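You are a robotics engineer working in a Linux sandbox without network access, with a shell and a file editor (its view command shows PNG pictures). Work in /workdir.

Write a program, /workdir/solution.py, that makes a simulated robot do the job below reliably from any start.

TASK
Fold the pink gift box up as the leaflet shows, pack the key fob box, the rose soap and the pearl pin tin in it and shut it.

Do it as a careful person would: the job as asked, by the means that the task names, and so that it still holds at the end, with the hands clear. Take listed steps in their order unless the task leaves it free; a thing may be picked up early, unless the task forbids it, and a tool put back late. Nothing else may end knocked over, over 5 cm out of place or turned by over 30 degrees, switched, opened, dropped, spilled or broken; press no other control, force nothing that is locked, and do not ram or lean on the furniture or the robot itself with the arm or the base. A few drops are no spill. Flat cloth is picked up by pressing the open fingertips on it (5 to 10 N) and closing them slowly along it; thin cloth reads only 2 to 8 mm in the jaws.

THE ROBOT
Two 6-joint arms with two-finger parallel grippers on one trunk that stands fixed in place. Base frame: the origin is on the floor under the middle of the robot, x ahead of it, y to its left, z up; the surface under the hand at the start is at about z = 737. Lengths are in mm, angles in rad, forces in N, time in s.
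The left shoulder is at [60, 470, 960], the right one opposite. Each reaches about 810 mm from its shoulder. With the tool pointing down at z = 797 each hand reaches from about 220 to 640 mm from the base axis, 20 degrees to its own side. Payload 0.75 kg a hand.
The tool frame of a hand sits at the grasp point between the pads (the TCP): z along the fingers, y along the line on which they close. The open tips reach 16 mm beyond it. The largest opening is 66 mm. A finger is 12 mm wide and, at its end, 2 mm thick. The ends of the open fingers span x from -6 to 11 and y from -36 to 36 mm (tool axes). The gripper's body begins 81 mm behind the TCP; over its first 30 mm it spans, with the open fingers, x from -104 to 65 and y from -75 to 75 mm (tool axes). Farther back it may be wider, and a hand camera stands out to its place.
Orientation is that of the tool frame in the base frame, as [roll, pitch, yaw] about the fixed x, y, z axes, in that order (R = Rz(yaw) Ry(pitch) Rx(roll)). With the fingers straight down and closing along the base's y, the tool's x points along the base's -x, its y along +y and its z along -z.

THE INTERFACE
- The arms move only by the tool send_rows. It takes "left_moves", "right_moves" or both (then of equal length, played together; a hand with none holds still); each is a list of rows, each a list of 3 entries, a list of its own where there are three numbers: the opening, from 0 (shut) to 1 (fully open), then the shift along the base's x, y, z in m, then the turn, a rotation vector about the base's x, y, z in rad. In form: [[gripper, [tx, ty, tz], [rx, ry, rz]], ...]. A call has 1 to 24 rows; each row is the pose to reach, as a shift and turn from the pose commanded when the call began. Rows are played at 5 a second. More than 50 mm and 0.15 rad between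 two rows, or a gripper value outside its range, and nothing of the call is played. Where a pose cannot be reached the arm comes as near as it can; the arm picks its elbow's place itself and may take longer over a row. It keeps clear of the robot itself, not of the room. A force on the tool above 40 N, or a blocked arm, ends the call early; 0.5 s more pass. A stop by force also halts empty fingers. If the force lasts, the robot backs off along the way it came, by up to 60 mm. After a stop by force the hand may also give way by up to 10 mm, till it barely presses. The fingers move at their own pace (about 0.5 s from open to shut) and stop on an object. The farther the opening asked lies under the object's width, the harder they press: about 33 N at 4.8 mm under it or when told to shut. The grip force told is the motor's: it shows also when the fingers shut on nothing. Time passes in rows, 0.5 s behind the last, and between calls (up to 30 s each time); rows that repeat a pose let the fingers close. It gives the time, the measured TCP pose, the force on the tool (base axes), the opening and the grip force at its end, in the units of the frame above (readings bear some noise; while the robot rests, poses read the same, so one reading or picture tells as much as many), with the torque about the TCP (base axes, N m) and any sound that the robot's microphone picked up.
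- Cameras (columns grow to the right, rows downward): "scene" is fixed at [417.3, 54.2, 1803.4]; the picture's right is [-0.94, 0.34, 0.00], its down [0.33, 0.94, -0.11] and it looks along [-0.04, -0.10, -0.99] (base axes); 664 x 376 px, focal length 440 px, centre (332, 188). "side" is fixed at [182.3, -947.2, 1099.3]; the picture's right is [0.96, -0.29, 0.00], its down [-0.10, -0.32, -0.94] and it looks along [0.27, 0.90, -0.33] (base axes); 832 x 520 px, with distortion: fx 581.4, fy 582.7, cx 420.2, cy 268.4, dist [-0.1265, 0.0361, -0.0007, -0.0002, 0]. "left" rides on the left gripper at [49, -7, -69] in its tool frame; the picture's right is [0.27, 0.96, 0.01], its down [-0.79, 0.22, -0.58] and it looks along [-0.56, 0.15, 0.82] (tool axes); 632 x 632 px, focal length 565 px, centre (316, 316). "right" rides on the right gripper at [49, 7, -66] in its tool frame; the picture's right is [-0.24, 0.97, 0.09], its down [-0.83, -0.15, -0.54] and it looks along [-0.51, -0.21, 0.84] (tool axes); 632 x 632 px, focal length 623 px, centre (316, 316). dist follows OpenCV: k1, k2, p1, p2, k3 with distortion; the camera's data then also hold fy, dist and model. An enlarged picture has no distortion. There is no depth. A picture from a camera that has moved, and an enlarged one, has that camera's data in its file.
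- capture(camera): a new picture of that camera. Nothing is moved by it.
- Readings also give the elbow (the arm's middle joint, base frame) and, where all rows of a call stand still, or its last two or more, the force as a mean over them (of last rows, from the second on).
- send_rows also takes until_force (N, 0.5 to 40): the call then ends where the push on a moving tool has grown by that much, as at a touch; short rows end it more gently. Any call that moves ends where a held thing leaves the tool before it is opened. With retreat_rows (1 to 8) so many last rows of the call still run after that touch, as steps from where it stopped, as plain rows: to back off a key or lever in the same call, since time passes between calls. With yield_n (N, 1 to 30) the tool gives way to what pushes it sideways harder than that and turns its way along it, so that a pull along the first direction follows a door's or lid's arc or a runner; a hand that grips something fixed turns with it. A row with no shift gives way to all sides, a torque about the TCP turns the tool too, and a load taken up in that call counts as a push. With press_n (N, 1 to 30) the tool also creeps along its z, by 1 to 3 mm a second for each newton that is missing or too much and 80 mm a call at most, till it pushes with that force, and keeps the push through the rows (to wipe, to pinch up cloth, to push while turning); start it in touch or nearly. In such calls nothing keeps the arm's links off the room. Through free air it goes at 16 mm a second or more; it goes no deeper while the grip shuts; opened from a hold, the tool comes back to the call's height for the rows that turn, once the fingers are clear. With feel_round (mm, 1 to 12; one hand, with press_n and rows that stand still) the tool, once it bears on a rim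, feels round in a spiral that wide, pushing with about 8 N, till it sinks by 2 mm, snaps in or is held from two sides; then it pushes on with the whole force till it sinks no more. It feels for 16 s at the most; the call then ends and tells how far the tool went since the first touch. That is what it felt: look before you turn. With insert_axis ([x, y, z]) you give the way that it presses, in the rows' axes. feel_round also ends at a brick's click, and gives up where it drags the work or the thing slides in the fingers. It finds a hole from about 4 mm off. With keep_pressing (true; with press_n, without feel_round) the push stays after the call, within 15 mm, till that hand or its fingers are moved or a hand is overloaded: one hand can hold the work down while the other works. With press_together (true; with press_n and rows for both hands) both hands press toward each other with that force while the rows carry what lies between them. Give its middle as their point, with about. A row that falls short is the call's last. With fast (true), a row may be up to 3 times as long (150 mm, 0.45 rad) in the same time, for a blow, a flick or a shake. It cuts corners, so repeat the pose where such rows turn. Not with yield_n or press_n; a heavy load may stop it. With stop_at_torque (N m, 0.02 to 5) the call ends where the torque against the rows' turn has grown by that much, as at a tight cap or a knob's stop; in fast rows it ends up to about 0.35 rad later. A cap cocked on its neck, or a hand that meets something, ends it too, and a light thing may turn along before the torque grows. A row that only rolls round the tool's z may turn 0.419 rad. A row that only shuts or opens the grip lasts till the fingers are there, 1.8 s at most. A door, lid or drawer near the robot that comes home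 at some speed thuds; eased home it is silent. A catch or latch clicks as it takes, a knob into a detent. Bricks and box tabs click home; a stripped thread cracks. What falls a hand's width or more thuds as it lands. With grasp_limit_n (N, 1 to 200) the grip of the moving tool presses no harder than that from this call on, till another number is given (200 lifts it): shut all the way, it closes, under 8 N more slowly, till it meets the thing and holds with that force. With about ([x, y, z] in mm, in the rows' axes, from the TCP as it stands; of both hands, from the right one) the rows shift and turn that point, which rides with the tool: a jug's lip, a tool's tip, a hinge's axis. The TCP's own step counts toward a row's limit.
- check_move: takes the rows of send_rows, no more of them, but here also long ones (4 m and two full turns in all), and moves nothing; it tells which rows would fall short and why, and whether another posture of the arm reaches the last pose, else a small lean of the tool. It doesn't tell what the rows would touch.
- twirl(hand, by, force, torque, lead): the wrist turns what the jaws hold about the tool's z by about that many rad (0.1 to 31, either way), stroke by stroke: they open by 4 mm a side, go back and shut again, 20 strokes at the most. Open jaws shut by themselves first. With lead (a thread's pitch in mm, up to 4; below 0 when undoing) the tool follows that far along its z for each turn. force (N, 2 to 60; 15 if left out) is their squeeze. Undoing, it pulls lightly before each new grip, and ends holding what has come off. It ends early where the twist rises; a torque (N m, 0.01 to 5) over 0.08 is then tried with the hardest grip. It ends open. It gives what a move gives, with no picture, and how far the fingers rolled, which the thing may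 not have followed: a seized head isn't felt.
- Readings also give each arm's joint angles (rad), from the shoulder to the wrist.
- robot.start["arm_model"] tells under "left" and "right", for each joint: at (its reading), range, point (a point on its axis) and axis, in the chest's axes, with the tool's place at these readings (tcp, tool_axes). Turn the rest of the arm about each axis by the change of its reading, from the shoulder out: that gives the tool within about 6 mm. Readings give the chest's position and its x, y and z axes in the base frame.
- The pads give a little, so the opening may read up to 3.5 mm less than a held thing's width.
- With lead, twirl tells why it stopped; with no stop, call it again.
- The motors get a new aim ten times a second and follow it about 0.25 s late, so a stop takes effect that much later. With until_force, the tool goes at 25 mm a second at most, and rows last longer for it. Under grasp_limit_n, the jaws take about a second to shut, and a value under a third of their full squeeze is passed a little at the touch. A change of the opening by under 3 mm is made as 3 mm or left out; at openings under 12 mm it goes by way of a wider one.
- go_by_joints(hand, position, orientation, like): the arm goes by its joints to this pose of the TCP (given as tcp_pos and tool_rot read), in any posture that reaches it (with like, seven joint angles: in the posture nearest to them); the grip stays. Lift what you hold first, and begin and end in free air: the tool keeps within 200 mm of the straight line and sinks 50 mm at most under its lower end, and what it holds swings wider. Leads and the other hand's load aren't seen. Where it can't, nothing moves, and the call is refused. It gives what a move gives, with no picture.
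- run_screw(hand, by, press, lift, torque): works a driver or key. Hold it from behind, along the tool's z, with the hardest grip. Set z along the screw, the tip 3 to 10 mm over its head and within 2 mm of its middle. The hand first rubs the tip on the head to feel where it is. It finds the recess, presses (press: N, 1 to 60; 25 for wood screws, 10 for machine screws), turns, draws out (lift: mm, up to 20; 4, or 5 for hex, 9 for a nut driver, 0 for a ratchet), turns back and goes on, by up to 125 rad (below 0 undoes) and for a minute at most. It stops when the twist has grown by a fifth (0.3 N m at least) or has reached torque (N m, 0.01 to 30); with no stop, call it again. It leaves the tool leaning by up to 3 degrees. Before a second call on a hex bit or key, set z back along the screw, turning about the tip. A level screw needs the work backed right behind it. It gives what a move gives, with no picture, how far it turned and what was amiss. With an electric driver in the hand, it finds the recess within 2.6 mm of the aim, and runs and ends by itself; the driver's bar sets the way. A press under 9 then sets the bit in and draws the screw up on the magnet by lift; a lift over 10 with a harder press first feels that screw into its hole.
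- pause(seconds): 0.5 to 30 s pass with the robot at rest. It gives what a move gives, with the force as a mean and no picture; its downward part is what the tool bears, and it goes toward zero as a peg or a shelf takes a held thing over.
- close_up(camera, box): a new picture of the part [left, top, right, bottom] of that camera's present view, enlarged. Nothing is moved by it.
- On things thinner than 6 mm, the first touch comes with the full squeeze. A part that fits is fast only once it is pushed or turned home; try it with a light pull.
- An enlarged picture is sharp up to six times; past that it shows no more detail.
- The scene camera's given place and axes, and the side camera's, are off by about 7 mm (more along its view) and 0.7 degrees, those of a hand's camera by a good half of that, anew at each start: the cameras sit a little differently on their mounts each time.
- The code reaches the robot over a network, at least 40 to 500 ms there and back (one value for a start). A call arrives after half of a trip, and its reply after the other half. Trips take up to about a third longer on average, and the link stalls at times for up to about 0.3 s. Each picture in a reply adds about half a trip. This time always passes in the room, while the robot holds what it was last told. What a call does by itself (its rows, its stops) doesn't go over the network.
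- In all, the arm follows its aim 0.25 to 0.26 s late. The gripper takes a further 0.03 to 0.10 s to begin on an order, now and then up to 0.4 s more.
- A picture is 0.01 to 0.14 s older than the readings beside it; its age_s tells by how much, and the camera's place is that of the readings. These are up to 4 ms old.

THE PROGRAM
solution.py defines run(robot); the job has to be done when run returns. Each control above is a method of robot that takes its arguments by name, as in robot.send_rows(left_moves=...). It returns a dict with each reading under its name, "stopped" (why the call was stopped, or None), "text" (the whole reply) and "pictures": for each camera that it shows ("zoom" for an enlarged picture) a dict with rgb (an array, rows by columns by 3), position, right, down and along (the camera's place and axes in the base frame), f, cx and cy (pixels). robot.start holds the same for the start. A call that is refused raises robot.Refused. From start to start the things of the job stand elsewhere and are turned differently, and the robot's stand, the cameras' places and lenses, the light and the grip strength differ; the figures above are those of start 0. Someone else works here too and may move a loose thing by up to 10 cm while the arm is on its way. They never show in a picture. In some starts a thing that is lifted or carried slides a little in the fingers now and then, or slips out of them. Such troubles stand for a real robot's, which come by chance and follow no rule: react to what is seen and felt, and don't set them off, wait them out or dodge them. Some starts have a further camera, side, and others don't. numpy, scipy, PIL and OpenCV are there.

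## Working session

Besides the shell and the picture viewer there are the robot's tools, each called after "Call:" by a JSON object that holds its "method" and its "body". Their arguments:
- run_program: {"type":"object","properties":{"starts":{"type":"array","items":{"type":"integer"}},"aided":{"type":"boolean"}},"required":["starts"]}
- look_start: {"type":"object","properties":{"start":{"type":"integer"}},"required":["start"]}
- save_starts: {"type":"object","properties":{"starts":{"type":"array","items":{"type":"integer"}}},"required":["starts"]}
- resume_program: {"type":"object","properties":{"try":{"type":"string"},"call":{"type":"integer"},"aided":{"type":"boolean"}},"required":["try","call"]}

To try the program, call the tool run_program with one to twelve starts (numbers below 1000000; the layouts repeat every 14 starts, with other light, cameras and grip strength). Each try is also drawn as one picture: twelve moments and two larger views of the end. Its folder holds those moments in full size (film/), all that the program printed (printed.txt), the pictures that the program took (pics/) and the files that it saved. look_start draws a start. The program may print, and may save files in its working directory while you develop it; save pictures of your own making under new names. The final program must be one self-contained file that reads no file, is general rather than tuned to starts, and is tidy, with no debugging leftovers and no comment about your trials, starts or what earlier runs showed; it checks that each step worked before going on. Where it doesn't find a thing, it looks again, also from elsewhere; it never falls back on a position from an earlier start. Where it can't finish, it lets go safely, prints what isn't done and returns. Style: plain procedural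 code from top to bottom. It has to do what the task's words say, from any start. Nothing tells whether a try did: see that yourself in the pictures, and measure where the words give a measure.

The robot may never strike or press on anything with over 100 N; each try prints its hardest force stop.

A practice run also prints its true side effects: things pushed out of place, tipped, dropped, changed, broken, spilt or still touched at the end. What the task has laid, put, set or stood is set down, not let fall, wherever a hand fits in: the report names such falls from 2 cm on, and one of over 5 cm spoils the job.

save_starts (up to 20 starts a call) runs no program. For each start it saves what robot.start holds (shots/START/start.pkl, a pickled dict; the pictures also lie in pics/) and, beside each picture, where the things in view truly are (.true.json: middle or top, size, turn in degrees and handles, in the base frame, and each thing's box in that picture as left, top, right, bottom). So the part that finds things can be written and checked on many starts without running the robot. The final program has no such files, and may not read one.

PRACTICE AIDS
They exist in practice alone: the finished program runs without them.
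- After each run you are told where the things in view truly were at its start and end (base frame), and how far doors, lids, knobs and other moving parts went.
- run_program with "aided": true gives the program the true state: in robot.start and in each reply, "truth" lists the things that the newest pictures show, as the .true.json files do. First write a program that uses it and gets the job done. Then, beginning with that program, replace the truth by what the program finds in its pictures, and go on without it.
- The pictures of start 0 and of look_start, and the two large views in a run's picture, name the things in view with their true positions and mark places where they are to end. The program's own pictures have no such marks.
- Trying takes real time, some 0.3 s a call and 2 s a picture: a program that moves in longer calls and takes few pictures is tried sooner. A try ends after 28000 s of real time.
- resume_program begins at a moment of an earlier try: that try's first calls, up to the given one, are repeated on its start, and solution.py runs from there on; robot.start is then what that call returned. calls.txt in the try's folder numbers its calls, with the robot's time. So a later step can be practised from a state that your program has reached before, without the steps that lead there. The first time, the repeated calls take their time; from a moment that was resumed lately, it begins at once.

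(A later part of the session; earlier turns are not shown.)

Call:
{"method": "run_program", "body": {"starts": [7,8,9,3,12,0], "aided": true}}

```text
start 7: the program crashed; ended at 786 s after 409 calls; force stops 0; side effects: order box front is still touched; order box roll is still touched; order box inner is still touched; picture: runs/081_start7/film.png
truly, at the start (base frame, mm): pink gift box middle [326.0, -194.0, 737.0], turned 157.0 degrees; key fob box middle [377.0, 89.0, 746.0], turned 172.0 degrees; pink gift box inside top [325.0, -196.0, 738.0], turned 157.0 degrees; rose soap middle [537.0, -26.0, 745.0], turned 16.0 degrees; pearl pin tin middle [529.0, -186.0, 745.0], turned 82.0 degrees; pink gift box left back ear middle [387.0, -337.0, 737.0], turned to 0.0 degrees (shut 90.0, open 0.0); pink gift box left side middle [430.0, -238.0, 737.0], turned to -0.0 degrees (shut 90.0, open 0.0); pink gift box back wall middle [283.0, -294.0, 737.0], turned to -0.0 degrees (shut 90.0, open 0.0); pink gift box left lid wing middle [336.0, -432.0, 737.0], turned to 0.0 degrees (shut 90.0, open 0.0); pink gift box left front ear middle [472.0, -139.0, 737.0], turned to -0.0 degrees (shut 90.0, open 0.0); box leaflet middle [521.0, -542.0, 868.0], turned -131.0 degrees; pink gift box lid middle [243.0, -388.0, 737.0], turned to 0.0 degrees (shut 90.0, open 0.0); pink gift box front wall middle [368.0, -94.0, 737.0], turned to -0.0 degrees (shut 90.0, open 0.0); pink gift box right front ear middle [264.0, -51.0, 737.0], turned to -0.0 degrees (shut 90.0, open 0.0); pink gift box wall top middle [380.0, -67.0, 737.0], turned to -0.0 degrees (shut 90.0, open 0.0); pink gift box right back ear middle [180.0, -249.0, 737.0], turned to 0.0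 degrees (shut 90.0, open 0.0)
truly, at the end (base frame, mm): pink gift box middle [378.0, -11.0, 737.0], turned 175.0 degrees; key fob box middle [494.0, 234.0, 746.0], turned 172.0 degrees; pink gift box inside top [378.0, -12.0, 738.0], turned 175.0 degrees; rose soap middle [581.0, -118.0, 745.0], turned 16.0 degrees; pearl pin tin middle [547.0, -199.0, 745.0], turned 71.0 degrees; pink gift box inner wall middle [385.0, 64.0, 765.0], turned to 100.1 degrees (shut 90.0, open 0.0); pink gift box front wall middle [386.0, 71.0, 764.0], turned to 89.7 degrees (shut 90.0, open 0.0); pink gift box wall top middle [385.0, 67.0, 791.0], turned to 80.3 degrees (shut 90.0, open 0.0); pink gift box right front ear middle [328.0, 73.0, 764.0], turned to 89.6 degrees (shut 90.0, open 0.0); pink gift box left front ear middle [443.0, 62.0, 764.0], turned to 89.6 degrees (shut 90.0, open 0.0); pink gift box right side middle [292.0, -3.0, 764.0], turned to 89.3 degrees (shut 90.0, open 0.0); pink gift box left side middle [464.0, -19.0, 764.0], turned to 89.3 degrees (shut 90.0, open 0.0); pink gift box right back ear middle [313.0, -87.0, 764.0], turned to 83.3 degrees (shut 90.0, open 0.0); pink gift box left back ear middle [428.0, -97.0, 764.0], turned to 83.1 degrees (shut 90.0, open 0.0); pink gift box back wall middle [368.0, -118.0, 737.0], turned to -0.2 degrees (shut 90.0, open 0.0); pink gift box right lid wing middle [256.0, -215.0, 737.0], turned to 0.8 degrees (shut 90.0, open 0.0)
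truly, parts that move: pink gift box left back ear turns from 90 (shut) to 0 (open) degrees: 0 at the start, -53.8 to 155.5 on the way, 83.1 at the end; pink gift box left side turns from 90 (shut) to 0 (open) degrees: -0 at the start, -0 to 156.8 on the way, 89.3 at the end; pink gift box back wall turns from 90 (shut) to 0 (open) degrees: -0 at the start, -1.6 to 4.3 on the way, -0.2 at the end; pink gift box left lid wing turns from 90 (shut) to 0 (open) degrees: 0 at the start, 0 to 0.1 on the way, 0.1 at the end; pink gift box left front ear turns from 90 (shut) to 0 (open) degrees: -0 at the start, -53.6 to 152.6 on the way, 89.6 at the end; pink gift box lid turns from 90 (shut) to 0 (open) degrees: 0 at the start, -0.3 to 0.7 on the way, 0.1 at the end; pink gift box front wall turns from 90 (shut) to 0 (open) degrees: -0 at the start, -4.7 to 90.6 on the way, 89.7 at the end; pink gift box right front ear turns from 90 (shut) to 0 (open) degrees: -0 at the start, -43.1 to 157.7 on the way, 89.6 at the end
 moved [ 2 -3  0] err [1 0 0]
[394]    press 8.6/9 top=60 in=119 box[0. 0.] -0 t1 | r [ 70.3 -76.1  60.4] e[ 1.3 -0.5  4.9] F[ 3.  8. 10.] | l [ -0.5 -78.7  24.1] e[-2.2  2.3  4.1] F[ 3. -4. -0.]
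[395]    press 8.6/9  box[ 0. -2.] -1 t2 | r [ 69.  -79.4  60.1] e[-0.  -3.1  4.6] F[ 2.  8. 11.] | l [ -2.2 -80.4  23.9] e[-3.8  0.6  3.9] F[ 2. -6. -2.]
[396]    press 8.9/10  box[ 0. -2.] -1 t2 | r [ 68.2 -80.2  60.2] e[-0.8 -2.3  4.7] F[ 2.  8. 13.] | l [ -2.7 -80.9  23.7] e[-4.4  0.1  3.7] F[ 2. -5. -2.]
[397]    press 8.9/7  box[ 0. -2.] -1 t3 | r [ 67.9 -80.7  60.1] e[-1.1 -2.4  4.6] F[ 2.  6. 14.] | l [ -2.9 -81.1  23.5] e[-4.5 -0.1  3.5] F[-1. -2. -2.]
[399]    press 9.2/8  box[ 0. -2.] -2 t2 | r [ 67.6 -81.4  60.2] e[-1.4 -2.8  4.7] F[ 2.  8. 18.] | l [ -3.  -81.2  23.5] e[-4.6 -0.2  3.5] F[-0. -3. -2.]
[401]    press 9.2/7  box[ 0. -3.] -2 t2 | r [ 67.5 -81.5  60.1] e[-1.5 -2.8  4.6] F[ 2.  9. 19.] | l [ -3.1 -81.3  23.4] e[-4.7 -0.3  3.4] F[-1. -3.  0.]
[403]    press 9.2/7  box[ 1. -2.] -2 t2 | r [ 67.5 -81.8  60.1] e[-1.5 -3.   4.6] F[ 0.  2. 20.] | l [ -3.2 -81.3  23.4] e[-4.8 -0.3  3.4] F[ 1. -3.  0.]
[405]    press 9.2/7 top=63 in=116 box[ 1. -2.] -2 t1 | r [ 67.4 -81.6  59.9] e[-1.6 -2.8  4.4] F[-0.  3. 21.] | l [ -3.2 -81.4  23.4] e[-4.8 -0.4  3.4] F[ 0. -3.  1.]
[407]    press 9.2/7 top=66 in=114 box[ 1. -2.] -2 t1 | r [ 67.5 -81.1  59.5] e[-1.5 -2.2  4.1] F[-0.  0. 22.] | l [ -3.2 -81.3  23.4] e[-4.8 -0.3  3.4] F[ 0. -2.  1.]
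   [409] heard: click, click
[409]    press 9.2/8 top=80 in=100 box[ 1. -2.] -2 t0 | r [ 67.7 -80.   58.1] e[-1.3 -1.2  3.1] F[-1. -1. 23.] | l [ -3.1 -81.1  23.4] e[-4.8 -0.1  3.4] F[ 1. -2. -1.]
[409] click 2 9.2/8  box[ 1. -2.] -2 t0 | r [ 67.7 -80.   58.1] e[-1.3 -1.2  3.1] F[-1. -1. 23.]
Traceback (most recent call last):
  File "solution.py", line 1887, in run
    if not attempt(*step): break
           ~~~~~~~^^^^^^^
  File "solution.py", line 1703, in attempt
    job(*arguments)
    ~~~^^^^^^^^^^^^
  File "solution.py", line 1114, in lock_front
    click_tabs(front, rear)
    ~~~~~~~~~~^^^^^^^^^^^^^
  File "solution.py", line 1098, in click_tabs
    push(rear, top + way(10 * near, 40, 50))
               ~~~~^~~~~~~~~~~~~~~~~~~~~~~~
TypeError: unsupported operand type(s) for +: 'function' and 'float'

start 8: the program crashed; ended at 672 s after 348 calls; force stops 0; side effects: order box front is still touched; order box roll is still touched; order box inner is still touched; picture: runs/081_start8/film.png
truly, at the start (base frame, mm): pink gift box middle [423.0, -93.0, 734.0], turned -143.0 degrees; key fob box middle [589.0, 160.0, 742.0], turned 51.0 degrees; pink gift box inside top [424.0, -95.0, 735.0], turned -143.0 degrees; rose soap middle [327.0, 167.0, 743.0], turned 11.0 degrees; pearl pin tin middle [529.0, 56.0, 741.0], turned -84.0 degrees; pink gift box right side middle [332.0, -161.0, 734.0], turned to 0.0 degrees (shut 90.0, open 0.0); pink gift box right front ear middle [268.0, -75.0, 734.0], turned to -0.0 degrees (shut 90.0, open 0.0); pink gift box front wall middle [358.0, -7.0, 734.0], turned to -0.0 degrees (shut 90.0, open 0.0); pink gift box wall top middle [340.0, 17.0, 734.0], turned to -0.0 degrees (shut 90.0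, open 0.0); pink gift box right back ear middle [397.0, -247.0, 734.0], turned to 0.0 degrees (shut 90.0, open 0.0); pink gift box inner wall middle [323.0, 41.0, 734.0], turned to -0.0 degrees (shut 90.0, open 0.0); pink gift box back wall middle [488.0, -180.0, 734.0], turned to -0.0 degrees (shut 90.0, open 0.0); pink gift box left front ear middle [449.0, 60.0, 734.0], turned to -0.0 degrees (shut 90.0, open 0.0); pink gift box left side middle [514.0, -26.0, 734.0], turned to -0.0 degrees (shut 90.0, open 0.0); pink gift box right lid wing middle [469.0, -327.0, 734.0], turned to 0.0 degrees (shut 90.0, open 0.0); pink gift box left back ear middle [578.0, -112.0, 734.0], turned to 0.0 degrees (shut 90.0, open 0.0)
truly, at the end (base frame, mm): pink gift box middle [386.0, -17.0, 734.0], turned 176.0 degrees; key fob box middle [589.0, 160.0, 742.0], turned 51.0 degrees; pink gift box inside top [385.0, -19.0, 735.0], turned 176.0 degrees; rose soap middle [352.0, 253.0, 743.0], turned 10.0 degrees; pearl pin tin middle [484.0, 209.0, 741.0], turned -105.0 degrees; pink gift box inner wall middle [391.0, 58.0, 762.0], turned to 100.2 degrees (shut 90.0, open 0.0); pink gift box front wall middle [391.0, 64.0, 761.0], turned to 89.6 degrees (shut 90.0, open 0.0); pink gift box wall top middle [391.0, 61.0, 788.0], turned to 80.2 degrees (shut 90.0, open 0.0); pink gift box right front ear middle [333.0, 65.0, 761.0], turned to 89.6 degrees (shut 90.0, open 0.0); pink gift box left front ear middle [448.0, 57.0, 761.0], turned to 89.6 degrees (shut 90.0, open 0.0); pink gift box right side middle [299.0, -12.0, 761.0], turned to 88.7 degrees (shut 90.0, open 0.0); pink gift box left side middle [472.0, -23.0, 761.0], turned to 88.8 degrees (shut 90.0, open 0.0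); pink gift box right back ear middle [322.0, -95.0, 761.0], turned to 84.0 degrees (shut 90.0, open 0.0); pink gift box left back ear middle [438.0, -103.0, 761.0], turned to 82.9 degrees (shut 90.0, open 0.0); pink gift box back wall middle [378.0, -125.0, 734.0], turned to -0.1 degrees (shut 90.0, open 0.0); pink gift box right lid wing middle [269.0, -225.0, 734.0], turned to 0.3 degrees (shut 90.0, open 0.0)
truly, parts that move: pink gift box right side turns from 90 (shut) to 0 (open) degrees: 0 at the start, 0 to 152.1 on the way, 88.7 at the end; pink gift box right front ear turns from 90 (shut) to 0 (open) degrees: -0 at the start, -37.4 to 156 on the way, 89.6 at the end; pink gift box front wall turns from 90 (shut) to 0 (open) degrees: -0 at the start, -2.1 to 90.6 on the way, 89.6 at the end; pink gift box wall top turns from 90 (shut) to 0 (open) degrees: -0 at the start, -0.1 to 80.2 on the way, 80.2 at the end; pink gift box right back ear turns from 90 (shut) to 0 (open) degrees: 0 at the start, -37.7 to 157.2 on the way, 84 at the end; pink gift box inner wall turns from 90 (shut) to 0 (open) degrees: -0 at the start, -0 to 127.1 on the way, 100.2 at the end; pink gift box back wall turns from 90 (shut) to 0 (open) degrees: -0 at the start, -3.6 to 1.6 on the way, -0.1 at the end; pink gift box left front ear turns from 90 (shut) to 0 (open) degrees: -0 at the start, -61.6 to 156.8 on the way, 89.6 at the end
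F[2. 6. 8.] | l [  3.  -78.2  20.6] e[-0.1  4.5  0.6] F[ 6. -6.  6.]
[338]    press 9.2/7 top=61 in=119 box[1. 0.] -1 t5 | r [ 69.3 -81.1  59.5] e[ 0.3 -5.4  4.7] F[ 4.  9. 10.] | l [  1.6 -79.5  20. ] e[-1.5  3.2  0. ] F[ 4. -7.  5.]
[339]    press 9.2/7  box[1. 0.] -1 t5 | r [ 69.1 -81.2  59.5] e[ 0.1 -4.2  4.7] F[ 4.  7. 10.] | l [  1.4 -79.7  19.7] e[-1.7  3.  -0.3] F[ 4. -5.  4.]
[340]    press 9.2/7  box[1. 0.] -1 t5 | r [ 69.  -81.1  59.7] e[ 0.  -3.9  4.8] F[ 2.  1. 10.] | l [  1.4 -79.7  19.7] e[-1.7  3.  -0.3] F[ 3. -6.  3.]
[341]    press 9.2/7  box[1. 0.] -1 t5 | r [ 68.8 -81.   59.6] e[-0.2 -3.9  4.7] F[ 2.  3. 14.] | l [  1.4 -79.7  19.7] e[-1.7  3.  -0.3] F[ 4. -6.  2.]
[342]    press 9.2/7  box[1. 0.] -1 t4 | r [ 68.8 -80.8  59.7] e[-0.2 -3.7  4.8] F[ 1. -1. 16.] | l [  1.4 -79.7  19.6] e[-1.7  3.  -0.4] F[ 3. -6.  3.]
[343]    press 9.0/6  box[1. 0.] -1 t3 | r [ 68.6 -79.9  59.7] e[-0.4 -2.8  4.9] F[ 1. -1. 17.] | l [  1.3 -79.5  19.5] e[-1.8  3.2 -0.5] F[ 2. -4.  2.]
[344]    press 8.8/6  box[1. 0.] -1 t1 | r [ 68.6 -77.6  59.7] e[-0.4 -0.6  4.8] F[ 0. -4. 17.] | l [  1.5 -78.7  19.3] e[-1.6  3.9 -0.7] F[ 2. -4.  1.]
[345]    press 8.8/7  box[ 0. -1.] -1 t0 | r [ 68.9 -76.4  59.3] e[-0.1 -0.2  4.5] F[ 0. -7. 13.] | l [  1.6 -78.4  19.2] e[-1.5  4.2 -0.8] F[ 2. -4.  2.]
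[346]    press 8.8/6  box[ 0. -1.] -1 t0 | r [ 68.6 -75.9  59.2] e[-0.4  0.   4.4] F[-0. -2. 14.] | l [  1.6 -78.4  19.2] e[-1.5  4.2 -0.8] F[ 2. -4.  2.]
   [348] heard: click, click
[348]    press 9.2/7 top=80 in=100 box[ 0. -1.] -1 t0 | r [ 68.5 -75.3  57.4] e[-0.5  0.6  2.8] F[ 3.  5. 21.] | l [  1.5 -78.6  19. ] e[-1.6  4.  -1. ] F[ 2. -5.  2.]
[348] click 2 9.2/7  box[ 0. -1.] -1 t0 | r [ 68.5 -75.3  57.4] e[-0.5  0.6  2.8] F[ 3.  5. 21.]
Traceback (most recent call last):
  File "solution.py", line 1887, in run
    if not attempt(*step): break
           ~~~~~~~^^^^^^^
  File "solution.py", line 1703, in attempt
    job(*arguments)
    ~~~^^^^^^^^^^^^
  File "solution.py", line 1114, in lock_front
    click_tabs(front, rear)
    ~~~~~~~~~~^^^^^^^^^^^^^
  File "solution.py", line 1098, in click_tabs
    push(rear, top + way(10 * near, 40, 50))
               ~~~~^~~~~~~~~~~~~~~~~~~~~~~~
TypeError: unsupported operand type(s) for +: 'function' and 'float'

start 9: the program crashed; ended at 748 s after 337 calls; force stops 0; side effects: order box front is still touched; order box roll is still touched; order box inner is still touched; picture: runs/081_start9/film.png
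truly, at the start (base frame, mm): pink gift box middle [404.0, -90.0, 733.0], turned 17.0 degrees; key fob box middle [476.0, 358.0, 741.0], turned -176.0 degrees; pink gift box inside top [404.0, -88.0, 735.0], turned 17.0 degrees; rose soap middle [387.0, 352.0, 742.0], turned -89.0 degrees; pearl pin tin middle [265.0, 401.0, 741.0], turned 35.0 degrees; pink gift box lid flap middle [311.0, 205.0, 733.0], turned to 0.0 degrees (shut 90.0, open 0.0); pink gift box left back ear middle [264.0, -21.0, 733.0], turned to 0.0 degrees (shut 90.0, open 0.0); pink gift box left side middle [296.0, -124.0, 733.0], turned to -0.0 degrees (shut 90.0, open 0.0); pink gift box back wall middle [372.0, 13.0, 733.0], turned to -0.0 degrees (shut 90.0, open 0.0); pink gift box lid middle [341.0, 112.0, 733.0], turned to 0.0 degrees (shut 90.0, open 0.0); pink gift box right lid wing middle [438.0, 146.0, 733.0], turned to 0.0 degrees (shut 90.0, open 0.0); pink gift box left lid wing middle [242.0, 84.0, 733.0], turned to 0.0 degrees (shut 90.0, open 0.0); pink gift box left front ear middle [329.0, -226.0, 733.0], turned to -0.0 degrees (shut 90.0, open 0.0); pink gift box right back ear middle [480.0, 47.0, 733.0], turned to 0.0 degrees (shut 90.0, open 0.0); pink gift box front wall middle [437.0, -193.0, 733.0], turned to -0.0 degrees (shut 90.0, open 0.0); pink gift box right side middle [512.0, -56.0, 733.0], turned to -0.0 degrees (shut 90.0, open 0.0)
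truly, at the end (base frame, mm): pink gift box middle [367.0, 1.0, 734.0], turned 3.0 degrees; key fob box middle [501.0, 393.0, 741.0], turned -176.0 degrees; pink gift box inside top [367.0, 3.0, 735.0], turned 3.0 degrees; rose soap middle [385.0, 431.0, 742.0], turned -88.0 degrees; pearl pin tin middle [265.0, 401.0, 741.0], turned 35.0 degrees; pink gift box inner wall middle [371.0, -74.0, 761.0], turned to 99.9 degrees (shut 90.0, open 0.0); pink gift box front wall middle [371.0, -80.0, 760.0], turned to 89.6 degrees (shut 90.0, open 0.0); pink gift box wall top middle [371.0, -77.0, 787.0], turned to 80.5 degrees (shut 90.0, open 0.0); pink gift box left front ear middle [314.0, -80.0, 760.0], turned to 89.6 degrees (shut 90.0, open 0.0); pink gift box right front ear middle [428.0, -74.0, 760.0], turned to 89.6 degrees (shut 90.0, open 0.0); pink gift box left side middle [281.0, -3.0, 760.0], turned to 89.6 degrees (shut 90.0, open 0.0); pink gift box right side middle [454.0, 5.0, 760.0], turned to 89.8 degrees (shut 90.0, open 0.0); pink gift box left back ear middle [306.0, 79.0, 761.0], turned to 85.0 degrees (shut 90.0, open 0.0); pink gift box right back ear middle [421.0, 85.0, 761.0], turned to 84.6 degrees (shut 90.0, open 0.0); pink gift box back wall middle [362.0, 110.0, 734.0], turned to -0.5 degrees (shut 90.0, open 0.0); pink gift box left lid wing middle [255.0, 211.0, 734.0], turned to 0.1 degrees (shut 90.0, open 0.0)
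truly, parts that move: pink gift box lid flap turns from 90 (shut) to 0 (open) degrees: 0 at the start, 0 to 0 on the way, 0 at the end; pink gift box left back ear turns from 90 (shut) to 0 (open) degrees: 0 at the start, -41.3 to 155.9 on the way, 85 at the end; pink gift box left side turns from 90 (shut) to 0 (open) degrees: -0 at the start, -0 to 151.6 on the way, 89.6 at the end; pink gift box back wall turns from 90 (shut) to 0 (open) degrees: -0 at the start, -1.6 to 1.1 on the way, -0.5 at the end; pink gift box lid turns from 90 (shut) to 0 (open) degrees: 0 at the start, 0 to 0.6 on the way, 0 at the end; pink gift box right lid wing turns from 90 (shut) to 0 (open) degrees: 0 at the start, 0 to 0.1 on the way, 0.1 at the end; pink gift box left lid wing turns from 90 (shut) to 0 (open) degrees: 0 at the start, 0 to 0.1 on the way, 0.1 at the end; pink gift box left front ear turns from 90 (shut) to 0 (open) degrees: -0 at the start, -38.8 to 149.3 on the way, 89.6 at the end
 0.4] F[-4. -5.  5.]
[323]    press 8.6/9 top=60 box[-0. -1.] 1 t2 | l [-68.  -78.8  59.7] e[ 1.  -2.3  4.7] F[-2. 10. 10.] | r [ -2.9 -79.8  20.3] e[-1.1  0.1  0.3] F[-4. -6.  5.]
[324]    press 8.9/10 in=119 box[-0. -1.] 2 t3 | l [-67.2 -80.1  59.5] e[ 1.8 -2.8  4.6] F[-2.  7. 12.] | r [ -2.2 -80.2  20.3] e[-0.4 -0.3  0.3] F[-3. -4.  7.]
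[325]    press 8.9/9  box[-0. -1.] 2 t3 | l [-67.1 -80.1  59.6] e[ 1.9 -2.4  4.7] F[-2.  7. 13.] | r [ -2.1 -80.3  20.2] e[-0.3 -0.4  0.2] F[-3. -6.  6.]
[326]    press 8.9/9  box[-0. -1.] 2 t3 | l [-66.9 -80.3  59.6] e[ 2.1 -2.4  4.7] F[-2.  8. 15.] | r [ -2.  -80.4  20.2] e[-0.2 -0.5  0.2] F[-4. -6.  4.]
[327]    press 9.1/7  box[-0. -1.] 2 t3 | l [-66.9 -80.8  59.6] e[ 2.1 -2.8  4.6] F[ 0.  3. 16.] | r [ -1.8 -80.7  20.2] e[ 0.  -0.7  0.2] F[-5. -7.  6.]
[329]    press 9.1/7 top=63 box[-0. -2.] 2 t2 | l [-66.6 -80.2  59.7] e[ 2.4 -2.   4.8] F[ 0.  3. 18.] | r [ -1.8 -80.6  19.9] e[-0.  -0.7 -0.1] F[-3. -5.  5.]
[331]    press 9.1/6 top=65 in=115 box[-0. -2.] 2 t2 | l [-66.6 -80.   59.6] e[ 2.4 -1.9  4.6] F[ 0.  0. 21.] | r [ -1.8 -80.6  19.7] e[-0.  -0.7 -0.3] F[-4. -5.  4.]
[333]    press 9.1/7 top=70 in=110 box[-0. -2.] 3 t1 | l [-66.7 -79.4  58.8] e[ 2.3 -1.3  3.8] F[ 1.  3. 19.] | r [ -1.8 -80.6  18.8] e[ 0.  -0.7 -1.2] F[-3. -5.  3.]
[335]    press 9.1/8 top=75 in=105 box[-0. -2.] 3 t1 | l [-66.7 -79.2  58.5] e[ 2.3 -1.1  4.2] F[-0.  4. 21.] | r [ -2.  -80.8  18.3] e[-0.1 -0.9 -1.7] F[-4. -5.  2.]
   [337] heard: click, click
[337]    press 9.1/8 top=80 in=100 box[-1. -3.] 3 t0 | l [-66.5 -79.1  57.6] e[ 2.5 -0.8  3.6] F[ 1.  6. 26.] | r [ -2.1 -80.9  18.4] e[-0.2 -1.  -1.6] F[-4. -5.  3.]
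[337] click 2 9.1/8  box[-1. -3.] 3 t0 | l [-66.5 -79.1  57.6] e[ 2.5 -0.8  3.6] F[ 1.  6. 26.]
Traceback (most recent call last):
  File "solution.py", line 1887, in run
    if not attempt(*step): break
           ~~~~~~~^^^^^^^
  File "solution.py", line 1703, in attempt
    job(*arguments)
    ~~~^^^^^^^^^^^^
  File "solution.py", line 1114, in lock_front
    click_tabs(front, rear)
    ~~~~~~~~~~^^^^^^^^^^^^^
  File "solution.py", line 1098, in click_tabs
    push(rear, top + way(10 * near, 40, 50))
               ~~~~^~~~~~~~~~~~~~~~~~~~~~~~
TypeError: unsupported operand type(s) for +: 'function' and 'float'

start 3: the program crashed; ended at 735 s after 335 calls; force stops 0; side effects: order box front is still touched; order box roll is still touched; order box inner is still touched; picture: runs/081_start3/film.png
truly, at the start (base frame, mm): pink gift box middle [395.0, -35.0, 739.0], turned 170.0 degrees; key fob box middle [388.0, 256.0, 747.0], turned -134.0 degrees; pink gift box inside top [395.0, -37.0, 741.0], turned 170.0 degrees; rose soap middle [569.0, 128.0, 747.0], turned -1.0 degrees; pearl pin tin middle [581.0, 265.0, 748.0], turned -14.0 degrees; pink gift box right side middle [284.0, -17.0, 739.0], turned to -0.0 degrees (shut 90.0, open 0.0); pink gift box back wall middle [377.0, -142.0, 739.0], turned to -0.0 degrees (shut 90.0, open 0.0); pink gift box right back ear middle [266.0, -123.0, 739.0], turned to 0.0 degrees (shut 90.0, open 0.0); pink gift box front wall middle [414.0, 71.0, 739.0], turned to -0.0 degrees (shut 90.0, open 0.0); pink gift box right front ear middle [302.0, 89.0, 739.0], turned to -0.0 degrees (shut 90.0, open 0.0); pink gift box inner wall middle [423.0, 130.0, 739.0], turned to -0.0 degrees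 (shut 90.0, open 0.0); pink gift box left side middle [507.0, -54.0, 739.0], turned to -0.0 degrees (shut 90.0, open 0.0); pink gift box wall top middle [419.0, 101.0, 739.0], turned to -0.0 degrees (shut 90.0, open 0.0); pink gift box left back ear middle [489.0, -160.0, 739.0], turned to 0.0 degrees (shut 90.0, open 0.0); pink gift box left front ear middle [525.0, 52.0, 739.0], turned to -0.0 degrees (shut 90.0, open 0.0); pink gift box lid middle [360.0, -244.0, 739.0], turned to 0.0 degrees (shut 90.0, open 0.0)
truly, at the end (base frame, mm): pink gift box middle [383.0, -7.0, 740.0], turned 172.0 degrees; key fob box middle [388.0, 256.0, 747.0], turned -134.0 degrees; pink gift box inside top [383.0, -9.0, 742.0], turned 172.0 degrees; rose soap middle [569.0, 129.0, 747.0], turned -4.0 degrees; pearl pin tin middle [581.0, 265.0, 748.0], turned -14.0 degrees; pink gift box inner wall middle [394.0, 67.0, 767.0], turned to 98.9 degrees (shut 90.0, open 0.0); pink gift box front wall middle [395.0, 74.0, 766.0], turned to 89.6 degrees (shut 90.0, open 0.0); pink gift box wall top middle [395.0, 71.0, 793.0], turned to 81.5 degrees (shut 90.0, open 0.0); pink gift box right front ear middle [338.0, 79.0, 766.0], turned to 89.6 degrees (shut 90.0, open 0.0); pink gift box left front ear middle [451.0, 62.0, 766.0], turned to 89.6 degrees (shut 90.0, open 0.0); pink gift box right side middle [298.0, 5.0, 767.0], turned to 89.9 degrees (shut 90.0, open 0.0); pink gift box left side middle [469.0, -19.0, 767.0], turned to 89.9 degrees (shut 90.0, open 0.0); pink gift box right back ear middle [315.0, -79.0, 768.0], turned to 84.7 degrees (shut 90.0, open 0.0); pink gift box left back ear middle [428.0, -95.0, 768.0], turned to 84.8 degrees (shut 90.0, open 0.0);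 pink gift box back wall middle [368.0, -115.0, 741.0], turned to -1.0 degrees (shut 90.0, open 0.0); pink gift box right lid wing middle [251.0, -205.0, 740.0], turned to 0.2 degrees (shut 90.0, open 0.0)
truly, parts that move: pink gift box right side turns from 90 (shut) to 0 (open) degrees: -0 at the start, -0 to 150.6 on the way, 89.9 at the end; pink gift box back wall turns from 90 (shut) to 0 (open) degrees: -0 at the start, -1.6 to 1.5 on the way, -1 at the end; pink gift box right back ear turns from 90 (shut) to 0 (open) degrees: 0 at the start, -35.1 to 154.4 on the way, 84.7 at the end; pink gift box front wall turns from 90 (shut) to 0 (open) degrees: -0 at the start, -3.7 to 90.6 on the way, 89.6 at the end; pink gift box right front ear turns from 90 (shut) to 0 (open) degrees: -0 at the start, -35.8 to 158 on the way, 89.6 at the end; pink gift box inner wall turns from 90 (shut) to 0 (open) degrees: -0 at the start, -0 to 131.4 on the way, 98.9 at the end; pink gift box left side turns from 90 (shut) to 0 (open) degrees: -0 at the start, -0 to 158 on the way, 89.9 at the end; pink gift box wall top turns from 90 (shut) to 0 (open) degrees: -0 at the start, -0.2 to 81.5 on the way, 81.5 at the end
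3.4 -2.1  1.2] F[ 8. -8.  6.]
[321]    press 9.0/9  box[-0. -1.] -0 t4 | r [ 66.7 -80.7  59.2] e[-2.3 -1.6  4.5] F[ 1. 10. 12.] | l [  1.1 -81.8  21.1] e[-3.5 -2.3  1.1] F[ 8. -8.  6.]
[322]    press 9.0/9  box[-0. -1.] -0 t3 | r [ 66.5 -80.7  59.2] e[-2.5 -1.4  4.5] F[ 2.  7. 13.] | l [  1.  -81.9  21.1] e[-3.6 -2.4  1.1] F[ 6. -8.  5.]
[323]    press 9.0/9  box[-0. -1.] -0 t3 | r [ 66.4 -80.9  59.1] e[-2.6 -1.5  4.4] F[ 0.  6. 16.] | l [  0.8 -81.8  21. ] e[-3.8 -2.3  1. ] F[ 8. -9.  5.]
[324]    press 9.0/9  box[-0. -1.] -0 t3 | r [ 66.3 -81.   59. ] e[-2.7 -1.7  4.4] F[-1.  3. 16.] | l [  0.7 -81.9  21. ] e[-3.9 -2.4  1. ] F[ 7. -8.  5.]
[325]    press 9.2/10  box[-0. -1.] -0 t4 | r [ 66.2 -81.5  59. ] e[-2.8 -2.1  4.5] F[-1.  4. 17.] | l [  0.7 -82.2  20.9] e[-4.  -2.7  0.9] F[ 8. -9.  6.]
[327]    press 9.2/9 top=62 box[ 1. -1.] -1 t3 | r [ 66.1 -81.5  58.8] e[-2.9 -1.9  4.3] F[-2.  2. 21.] | l [  0.7 -82.3  20.8] e[-4.  -2.8  0.8] F[ 7. -8.  5.]
[329]    press 9.0/9 in=116 box[ 1. -2.] -1 t2 | r [ 66.1 -81.2  58.7] e[-2.9 -1.5  4.3] F[-3.  4. 21.] | l [  0.7 -82.3  20.6] e[-4.  -2.8  0.6] F[ 6. -8.  4.]
[331]    press 9.0/9 top=67 in=113 box[ 1. -2.] -1 t1 | r [ 66.5 -80.7  58.5] e[-2.5 -1.   4.4] F[-3.  3. 22.] | l [  0.5 -82.3  20.4] e[-4.2 -2.8  0.4] F[ 7. -6.  4.]
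[333]    press 9.2/9 top=72 in=108 box[ 1. -2.] -1 t0 | r [ 66.6 -79.8  57.7] e[-2.4 -0.1  3.7] F[-1.  7. 25.] | l [  1.1 -82.3  19.6] e[-3.6 -2.8 -0.4] F[ 6. -6.  2.]
   [335] heard: click, click
[335]    press 9.6/7 top=82 in=99 box[ 2. -3.] -1 t1 | r [ 66.6 -80.2  56.7] e[-2.4 -0.5  3.5] F[-3.  5. 25.] | l [  1.1 -82.4  19.1] e[-3.6 -2.9 -0.9] F[ 5. -6.  5.]
[335] click 2 9.6/7  box[ 2. -3.] -1 t1 | r [ 66.6 -80.2  56.7] e[-2.4 -0.5  3.5] F[-3.  5. 25.]
Traceback (most recent call last):
  File "solution.py", line 1887, in run
    if not attempt(*step): break
           ~~~~~~~^^^^^^^
  File "solution.py", line 1703, in attempt
    job(*arguments)
    ~~~^^^^^^^^^^^^
  File "solution.py", line 1114, in lock_front
    click_tabs(front, rear)
    ~~~~~~~~~~^^^^^^^^^^^^^
  File "solution.py", line 1098, in click_tabs
    push(rear, top + way(10 * near, 40, 50))
               ~~~~^~~~~~~~~~~~~~~~~~~~~~~~
TypeError: unsupported operand type(s) for +: 'function' and 'float'

start 12: the program crashed; ended at 616 s after 300 calls; force stops 0; side effects: order box front is still touched; order box roll is still touched; order box inner is still touched; picture: runs/081_start12/film.png
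truly, at the start (base frame, mm): pink gift box middle [404.0, -80.0, 742.0], turned -169.0 degrees; key fob box middle [408.0, 305.0, 751.0], turned -142.0 degrees; pink gift box inside top [404.0, -82.0, 744.0], turned -169.0 degrees; rose soap middle [515.0, 251.0, 750.0], turned 94.0 degrees; pearl pin tin middle [687.0, 258.0, 750.0], turned 76.0 degrees; pink gift box inner wall middle [371.0, 84.0, 742.0], turned to -0.0 degrees (shut 90.0, open 0.0); pink gift box wall top middle [377.0, 55.0, 742.0], turned to -0.0 degrees (shut 90.0, open 0.0); pink gift box left front ear middle [493.0, 47.0, 742.0], turned to -0.0 degrees (shut 90.0, open 0.0); pink gift box right side middle [293.0, -103.0, 742.0], turned to 0.0 degrees (shut 90.0, open 0.0); pink gift box front wall middle [382.0, 26.0, 742.0], turned to -0.0 degrees (shut 90.0, open 0.0); pink gift box right front ear middle [272.0, 3.0, 742.0], turned to -0.0 degrees (shut 90.0, open 0.0); pink gift box right back ear middle [314.0, -208.0, 742.0], turned to 0.0 degrees (shut 90.0, open 0.0); pink gift box back wall middle [425.0, -187.0, 742.0], turned to -0.0 degrees (shut 90.0, open 0.0); pink gift box right lid wing middle [346.0, -311.0, 742.0], turned to 0.0 degrees (shut 90.0, open 0.0); pink gift box left side middle [515.0, -58.0, 742.0], turned to -0.0 degrees (shut 90.0, open 0.0); pink gift box lid middle [445.0, -288.0, 742.0], turned to 0.0 degrees (shut 90.0, open 0.0)
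truly, at the end (base frame, mm): pink gift box middle [386.0, -10.0, 742.0], turned 177.0 degrees; key fob box middle [408.0, 305.0, 751.0], turned -142.0 degrees; pink gift box inside top [386.0, -12.0, 744.0], turned 177.0 degrees; rose soap middle [515.0, 251.0, 750.0], turned 94.0 degrees; pearl pin tin middle [687.0, 258.0, 750.0], turned 76.0 degrees; pink gift box inner wall middle [390.0, 65.0, 770.0], turned to 100.0 degrees (shut 90.0, open 0.0); pink gift box front wall middle [391.0, 71.0, 769.0], turned to 90.1 degrees (shut 90.0, open 0.0); pink gift box wall top middle [390.0, 68.0, 796.0], turned to 80.4 degrees (shut 90.0, open 0.0); pink gift box right front ear middle [333.0, 71.0, 769.0], turned to 89.7 degrees (shut 90.0, open 0.0); pink gift box left front ear middle [448.0, 65.0, 769.0], turned to 89.7 degrees (shut 90.0, open 0.0); pink gift box right side middle [299.0, -5.0, 769.0], turned to 89.7 degrees (shut 90.0, open 0.0); pink gift box left side middle [472.0, -15.0, 769.0], turned to 89.7 degrees (shut 90.0, open 0.0); pink gift box right back ear middle [324.0, -88.0, 769.0], turned to 84.5 degrees (shut 90.0, open 0.0); pink gift box left back ear middle [438.0, -95.0, 769.0], turned to 83.7 degrees (shut 90.0, open 0.0); pink gift box back wall middle [379.0, -118.0, 742.0], turned to -0.1 degrees (shut 90.0, open 0.0); pink gift box right lid wing middle [271.0, -218.0, 742.0], turned to 0.2 degrees (shut 90.0, open 0.0)
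truly, parts that move: pink gift box inner wall turns from 90 (shut) to 0 (open) degrees: -0 at the start, -0 to 128.4 on the way, 100 at the end; pink gift box wall top turns from 90 (shut) to 0 (open) degrees: -0 at the start, -0.1 to 80.4 on the way, 80.4 at the end; pink gift box left front ear turns from 90 (shut) to 0 (open) degrees: -0 at the start, -46.7 to 157.1 on the way, 89.7 at the end; pink gift box right side turns from 90 (shut) to 0 (open) degrees: 0 at the start, 0 to 153 on the way, 89.7 at the end; pink gift box front wall turns from 90 (shut) to 0 (open) degrees: -0 at the start, -2.2 to 90.6 on the way, 90.1 at the end; pink gift box right front ear turns from 90 (shut) to 0 (open) degrees: -0 at the start, -40.9 to 157.4 on the way, 89.7 at the end; pink gift box right back ear turns from 90 (shut) to 0 (open) degrees: 0 at the start, -41.2 to 157.6 on the way, 84.5 at the end; pink gift box back wall turns from 90 (shut) to 0 (open) degrees: -0 at the start, -1.8 to 2.4 on the way, -0.1 at the end
3.1 -77.9  21.8] e[1.9 0.1 1.8] F[ 4. -4.  6.]
[285]    press 8.7/8  box[1. 1.] 0 t1 | r [ 68.6 -77.6  59.4] e[-0.4 -2.2  4.3] F[3. 8. 9.] | l [  2.8 -78.5  21.8] e[ 1.6 -0.5  1.8] F[ 4. -4.  4.]
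[286]    press 8.7/9  box[1. 1.] 0 t1 | r [ 68.4 -78.   59.4] e[-0.6 -2.   4.4] F[ 2.  4. 10.] | l [  2.5 -78.7  21.8] e[ 1.3 -0.7  1.8] F[ 4. -2.  5.]
[287]    press 8.7/9  box[1. 1.] 0 t1 | r [ 68.3 -78.5  59.3] e[-0.7 -2.2  4.5] F[ 3.  8. 13.] | l [  2.4 -78.8  21.7] e[ 1.2 -0.8  1.7] F[ 5. -4.  4.]
[289]    press 8.7/9  box[ 1. -0.] 0 t1 | r [ 68.2 -79.1  59.2] e[-0.8 -2.8  4.4] F[ 2.  2. 15.] | l [  2.  -79.2  21.6] e[ 0.8 -1.2  1.6] F[ 3. -3.  4.]
[290]    press 8.7/9  box[ 1. -0.] 0 t1 | r [ 68.2 -79.1  59.2] e[-0.8 -2.3  4.5] F[ 2.  5. 16.] | l [  2.  -79.3  21.6] e[ 0.8 -1.2  1.6] F[ 4. -4.  3.]
[292]    press 8.7/9  box[ 1. -0.] 0 t1 | r [ 68.1 -79.3  59.1] e[-0.9 -2.6  4.4] F[ 2.  6. 20.] | l [  1.7 -79.5  21.5] e[ 0.5 -1.5  1.5] F[ 3. -3.  3.]
[294]    press 8.7/9 top=63 in=116 box[-0. -0.] 0 t1 | r [ 67.6 -79.9  59.1] e[-1.4 -2.9  4.4] F[ 1.  2. 21.] | l [  1.2 -79.9  21.3] e[ 0.  -1.9  1.3] F[ 3. -3.  3.]
[296]    press 8.7/10 top=66 in=114 box[-0. -0.] -1 t0 | r [ 67.6 -79.4  58.8] e[-1.4 -2.   4.2] F[ 0.  3. 23.] | l [  1.1 -79.9  21. ] e[-0.1 -1.9  1. ] F[ 2. -4.  3.]
[298]    press 9.0/9 top=72 in=108 box[ 0. -1.] 0 t0 | r [ 67.6 -79.   58.2] e[-1.4 -1.6  3.9] F[-0.  2. 21.] | l [  1.5 -79.8  20.6] e[ 0.3 -1.8  0.6] F[ 2. -3.  1.]
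   [300] heard: click, click
[300]    press 9.0/7 top=80 in=100 box[ 0. -1.] 0 t0 | r [ 67.8 -78.5  57.3] e[-1.2 -1.2  3.7] F[-0. -2. 24.] | l [  1.5 -79.9  20.3] e[ 0.3 -1.9  0.3] F[ 3. -4.  2.]
[300] click 2 9.0/7  box[ 0. -1.] 0 t0 | r [ 67.8 -78.5  57.3] e[-1.2 -1.2  3.7] F[-0. -2. 24.]
Traceback (most recent call last):
  File "solution.py", line 1887, in run
    if not attempt(*step): break
           ~~~~~~~^^^^^^^
  File "solution.py", line 1703, in attempt
    job(*arguments)
    ~~~^^^^^^^^^^^^
  File "solution.py", line 1114, in lock_front
    click_tabs(front, rear)
    ~~~~~~~~~~^^^^^^^^^^^^^
  File "solution.py", line 1098, in click_tabs
    push(rear, top + way(10 * near, 40, 50))
               ~~~~^~~~~~~~~~~~~~~~~~~~~~~~
TypeError: unsupported operand type(s) for +: 'function' and 'float'

start 0: the program crashed; ended at 771 s after 361 calls; force stops 0; side effects: order box roll is still touched; picture: runs/081_start0/film.png
truly, at the start (base frame, mm): pink gift box middle [371.0, -136.0, 738.0], turned 165.0 degrees; key fob box middle [333.0, 129.0, 747.0], turned -150.0 degrees; pink gift box inside top [371.0, -138.0, 740.0], turned 165.0 degrees; rose soap middle [409.0, 252.0, 747.0], turned 127.0 degrees; pearl pin tin middle [434.0, 153.0, 746.0], turned -42.0 degrees; pink gift box back wall middle [343.0, -241.0, 738.0], turned to -0.0 degrees (shut 90.0, open 0.0); pink gift box left side middle [480.0, -166.0, 738.0], turned to -0.0 degrees (shut 90.0, open 0.0); pink gift box left back ear middle [452.0, -269.0, 738.0], turned to 0.0 degrees (shut 90.0, open 0.0); pink gift box right side middle [262.0, -106.0, 738.0], turned to -0.0 degrees (shut 90.0, open 0.0); pink gift box front wall middle [399.0, -32.0,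 738.0], turned to -0.0 degrees (shut 90.0, open 0.0); pink gift box right back ear middle [234.0, -210.0, 738.0], turned to 0.0 degrees (shut 90.0, open 0.0); pink gift box left front ear middle [508.0, -62.0, 738.0], turned to -0.0 degrees (shut 90.0, open 0.0); pink gift box wall top middle [407.0, -3.0, 738.0], turned to -0.0 degrees (shut 90.0, open 0.0); pink gift box lid middle [316.0, -340.0, 738.0], turned to 0.0 degrees (shut 90.0, open 0.0); pink gift box inner wall middle [415.0, 26.0, 738.0], turned to -0.0 degrees (shut 90.0, open 0.0); pink gift box right front ear middle [290.0, -3.0, 738.0], turned to -0.0 degrees (shut 90.0, open 0.0)
truly, at the end (base frame, mm): pink gift box middle [372.0, -7.0, 738.0], turned 175.0 degrees; key fob box middle [293.0, 292.0, 747.0], turned -151.0 degrees; pink gift box inside top [372.0, -9.0, 740.0], turned 175.0 degrees; rose soap middle [409.0, 252.0, 747.0], turned 127.0 degrees; pearl pin tin middle [489.0, 215.0, 746.0], turned -33.0 degrees; pink gift box inner wall middle [379.0, 67.0, 766.0], turned to 99.0 degrees (shut 90.0, open 0.0); pink gift box front wall middle [379.0, 75.0, 765.0], turned to 89.8 degrees (shut 90.0, open 0.0); pink gift box wall top middle [379.0, 71.0, 792.0], turned to 80.1 degrees (shut 90.0, open 0.0); pink gift box right front ear middle [322.0, 76.0, 765.0], turned to 89.6 degrees (shut 90.0, open 0.0); pink gift box left front ear middle [436.0, 66.0, 765.0], turned to 89.6 degrees (shut 90.0, open 0.0); pink gift box right side middle [286.0, 1.0, 765.0], turned to 89.8 degrees (shut 90.0, open 0.0); pink gift box left side middle [458.0, -15.0, 765.0], turned to 89.9 degrees (shut 90.0, open 0.0); pink gift box right back ear middle [308.0, -82.0, 765.0], turned to 85.1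 degrees (shut 90.0, open 0.0); pink gift box left back ear middle [422.0, -93.0, 765.0], turned to 84.3 degrees (shut 90.0, open 0.0); pink gift box back wall middle [362.0, -115.0, 738.0], turned to -0.1 degrees (shut 90.0, open 0.0); pink gift box right lid wing middle [251.0, -211.0, 738.0], turned to 0.3 degrees (shut 90.0, open 0.0)
truly, parts that move: pink gift box back wall turns from 90 (shut) to 0 (open) degrees: -0 at the start, -2.8 to 1.7 on the way, -0.1 at the end; pink gift box left side turns from 90 (shut) to 0 (open) degrees: -0 at the start, -0 to 159.7 on the way, 89.9 at the end; pink gift box left back ear turns from 90 (shut) to 0 (open) degrees: 0 at the start, -63.2 to 153.9 on the way, 84.3 at the end; pink gift box right side turns from 90 (shut) to 0 (open) degrees: -0 at the start, -0 to 155.6 on the way, 89.8 at the end; pink gift box front wall turns from 90 (shut) to 0 (open) degrees: -0 at the start, -1.9 to 90.6 on the way, 89.8 at the end; pink gift box right back ear turns from 90 (shut) to 0 (open) degrees: 0 at the start, -52.3 to 155.2 on the way, 85.1 at the end; pink gift box left front ear turns from 90 (shut) to 0 (open) degrees: -0 at the start, -63 to 155.1 on the way, 89.6 at the end; pink gift box wall top turns from 90 (shut) to 0 (open) degrees: -0 at the start, -0.1 to 80.1 on the way, 80.1 at the end
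as the arm can: row 1 (row 1: the arm would meet the robot's body; short by 4.0 mm and 0.0 rad)
[351]    press 9.0/7  box[ 1. -2.] -3 t0 | r [ 66.4 -78.7  59.3] e[-2.6 -0.6  4.7] F[-4.  3. 17.] | l [ -0.9 -80.5  24.8] e[-5.2 -0.8  4.8] F[ 4. -5.  0.]
[352]    press 9.2/7  box[ 1. -2.] -3 t0 | r [ 66.5 -78.7  59.2] e[-2.5 -0.7  4.6] F[-4. -2. 16.] | l [ -0.9 -80.7  24.7] e[-5.2 -1.   4.7] F[ 5. -6.  1.]
   [353] right hand out of reach, approached as far as the arm can: row 1 (row 1: the arm would meet the robot's body; short by 6.0 mm and 0.0 rad)
   [354] right hand out of reach, approached as far as the arm can: row 1 (row 1: the arm would meet the robot's body; short by 4.0 mm and 0.0 rad)
[354]    press 9.2/7  box[ 2. -2.] -3 t0 | r [ 66.6 -78.7  59.2] e[-2.4 -0.5  4.6] F[-5.  1. 17.] | l [ -0.8 -80.7  24.7] e[-5.1 -1.   4.7] F[ 4. -6. -0.]
[355]    press 9.2/7  box[ 2. -2.] -3 t0 | r [ 66.7 -78.8  59.2] e[-2.3 -0.6  4.6] F[-4.  0. 17.] | l [ -0.8 -80.7  24.7] e[-5.1 -1.   4.7] F[ 5. -7. -1.]
   [356] right hand out of reach, approached as far as the arm can: row 1 (row 1: the arm would meet the robot's body; short by 3.0 mm and 0.0 rad)
   [357] right hand out of reach, approached as far as the arm can: row 1 (row 1: the arm would meet the robot's body; short by 5.0 mm and 0.0 rad)
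[357]    press 9.2/7  box[ 2. -2.] -3 t0 | r [ 66.6 -78.7  59.3] e[-2.4 -0.5  4.7] F[-5. -0. 17.] | l [ -0.7 -80.7  24.7] e[-5.  -0.9  4.7] F[ 5. -6.  0.]
[358]    press 9.2/7  box[ 2. -2.] -3 t0 | r [ 66.7 -78.7  59.3] e[-2.3 -0.6  4.7] F[-4. -0. 16.] | l [ -0.6 -80.7  24.7] e[-4.9 -0.9  4.7] F[ 4. -6.  0.]
   [361] heard: click, click
[361] click 2 13.6/0 top=80 in=99 box[ 4. -1.] -4 t0 | r [ 67.7 -78.   57.8] e[-1.3  0.1  3.1] F[-5. -3. 14.]
Traceback (most recent call last):
  File "solution.py", line 1887, in run
    if not attempt(*step): break
           ~~~~~~~^^^^^^^
  File "solution.py", line 1703, in attempt
    job(*arguments)
    ~~~^^^^^^^^^^^^
  File "solution.py", line 1114, in lock_front
    click_tabs(front, rear)
    ~~~~~~~~~~^^^^^^^^^^^^^
  File "solution.py", line 1098, in click_tabs
    push(rear, top + way(10 * near, 40, 50))
               ~~~~^~~~~~~~~~~~~~~~~~~~~~~~
TypeError: unsupported operand type(s) for +: 'function' and 'float'
```

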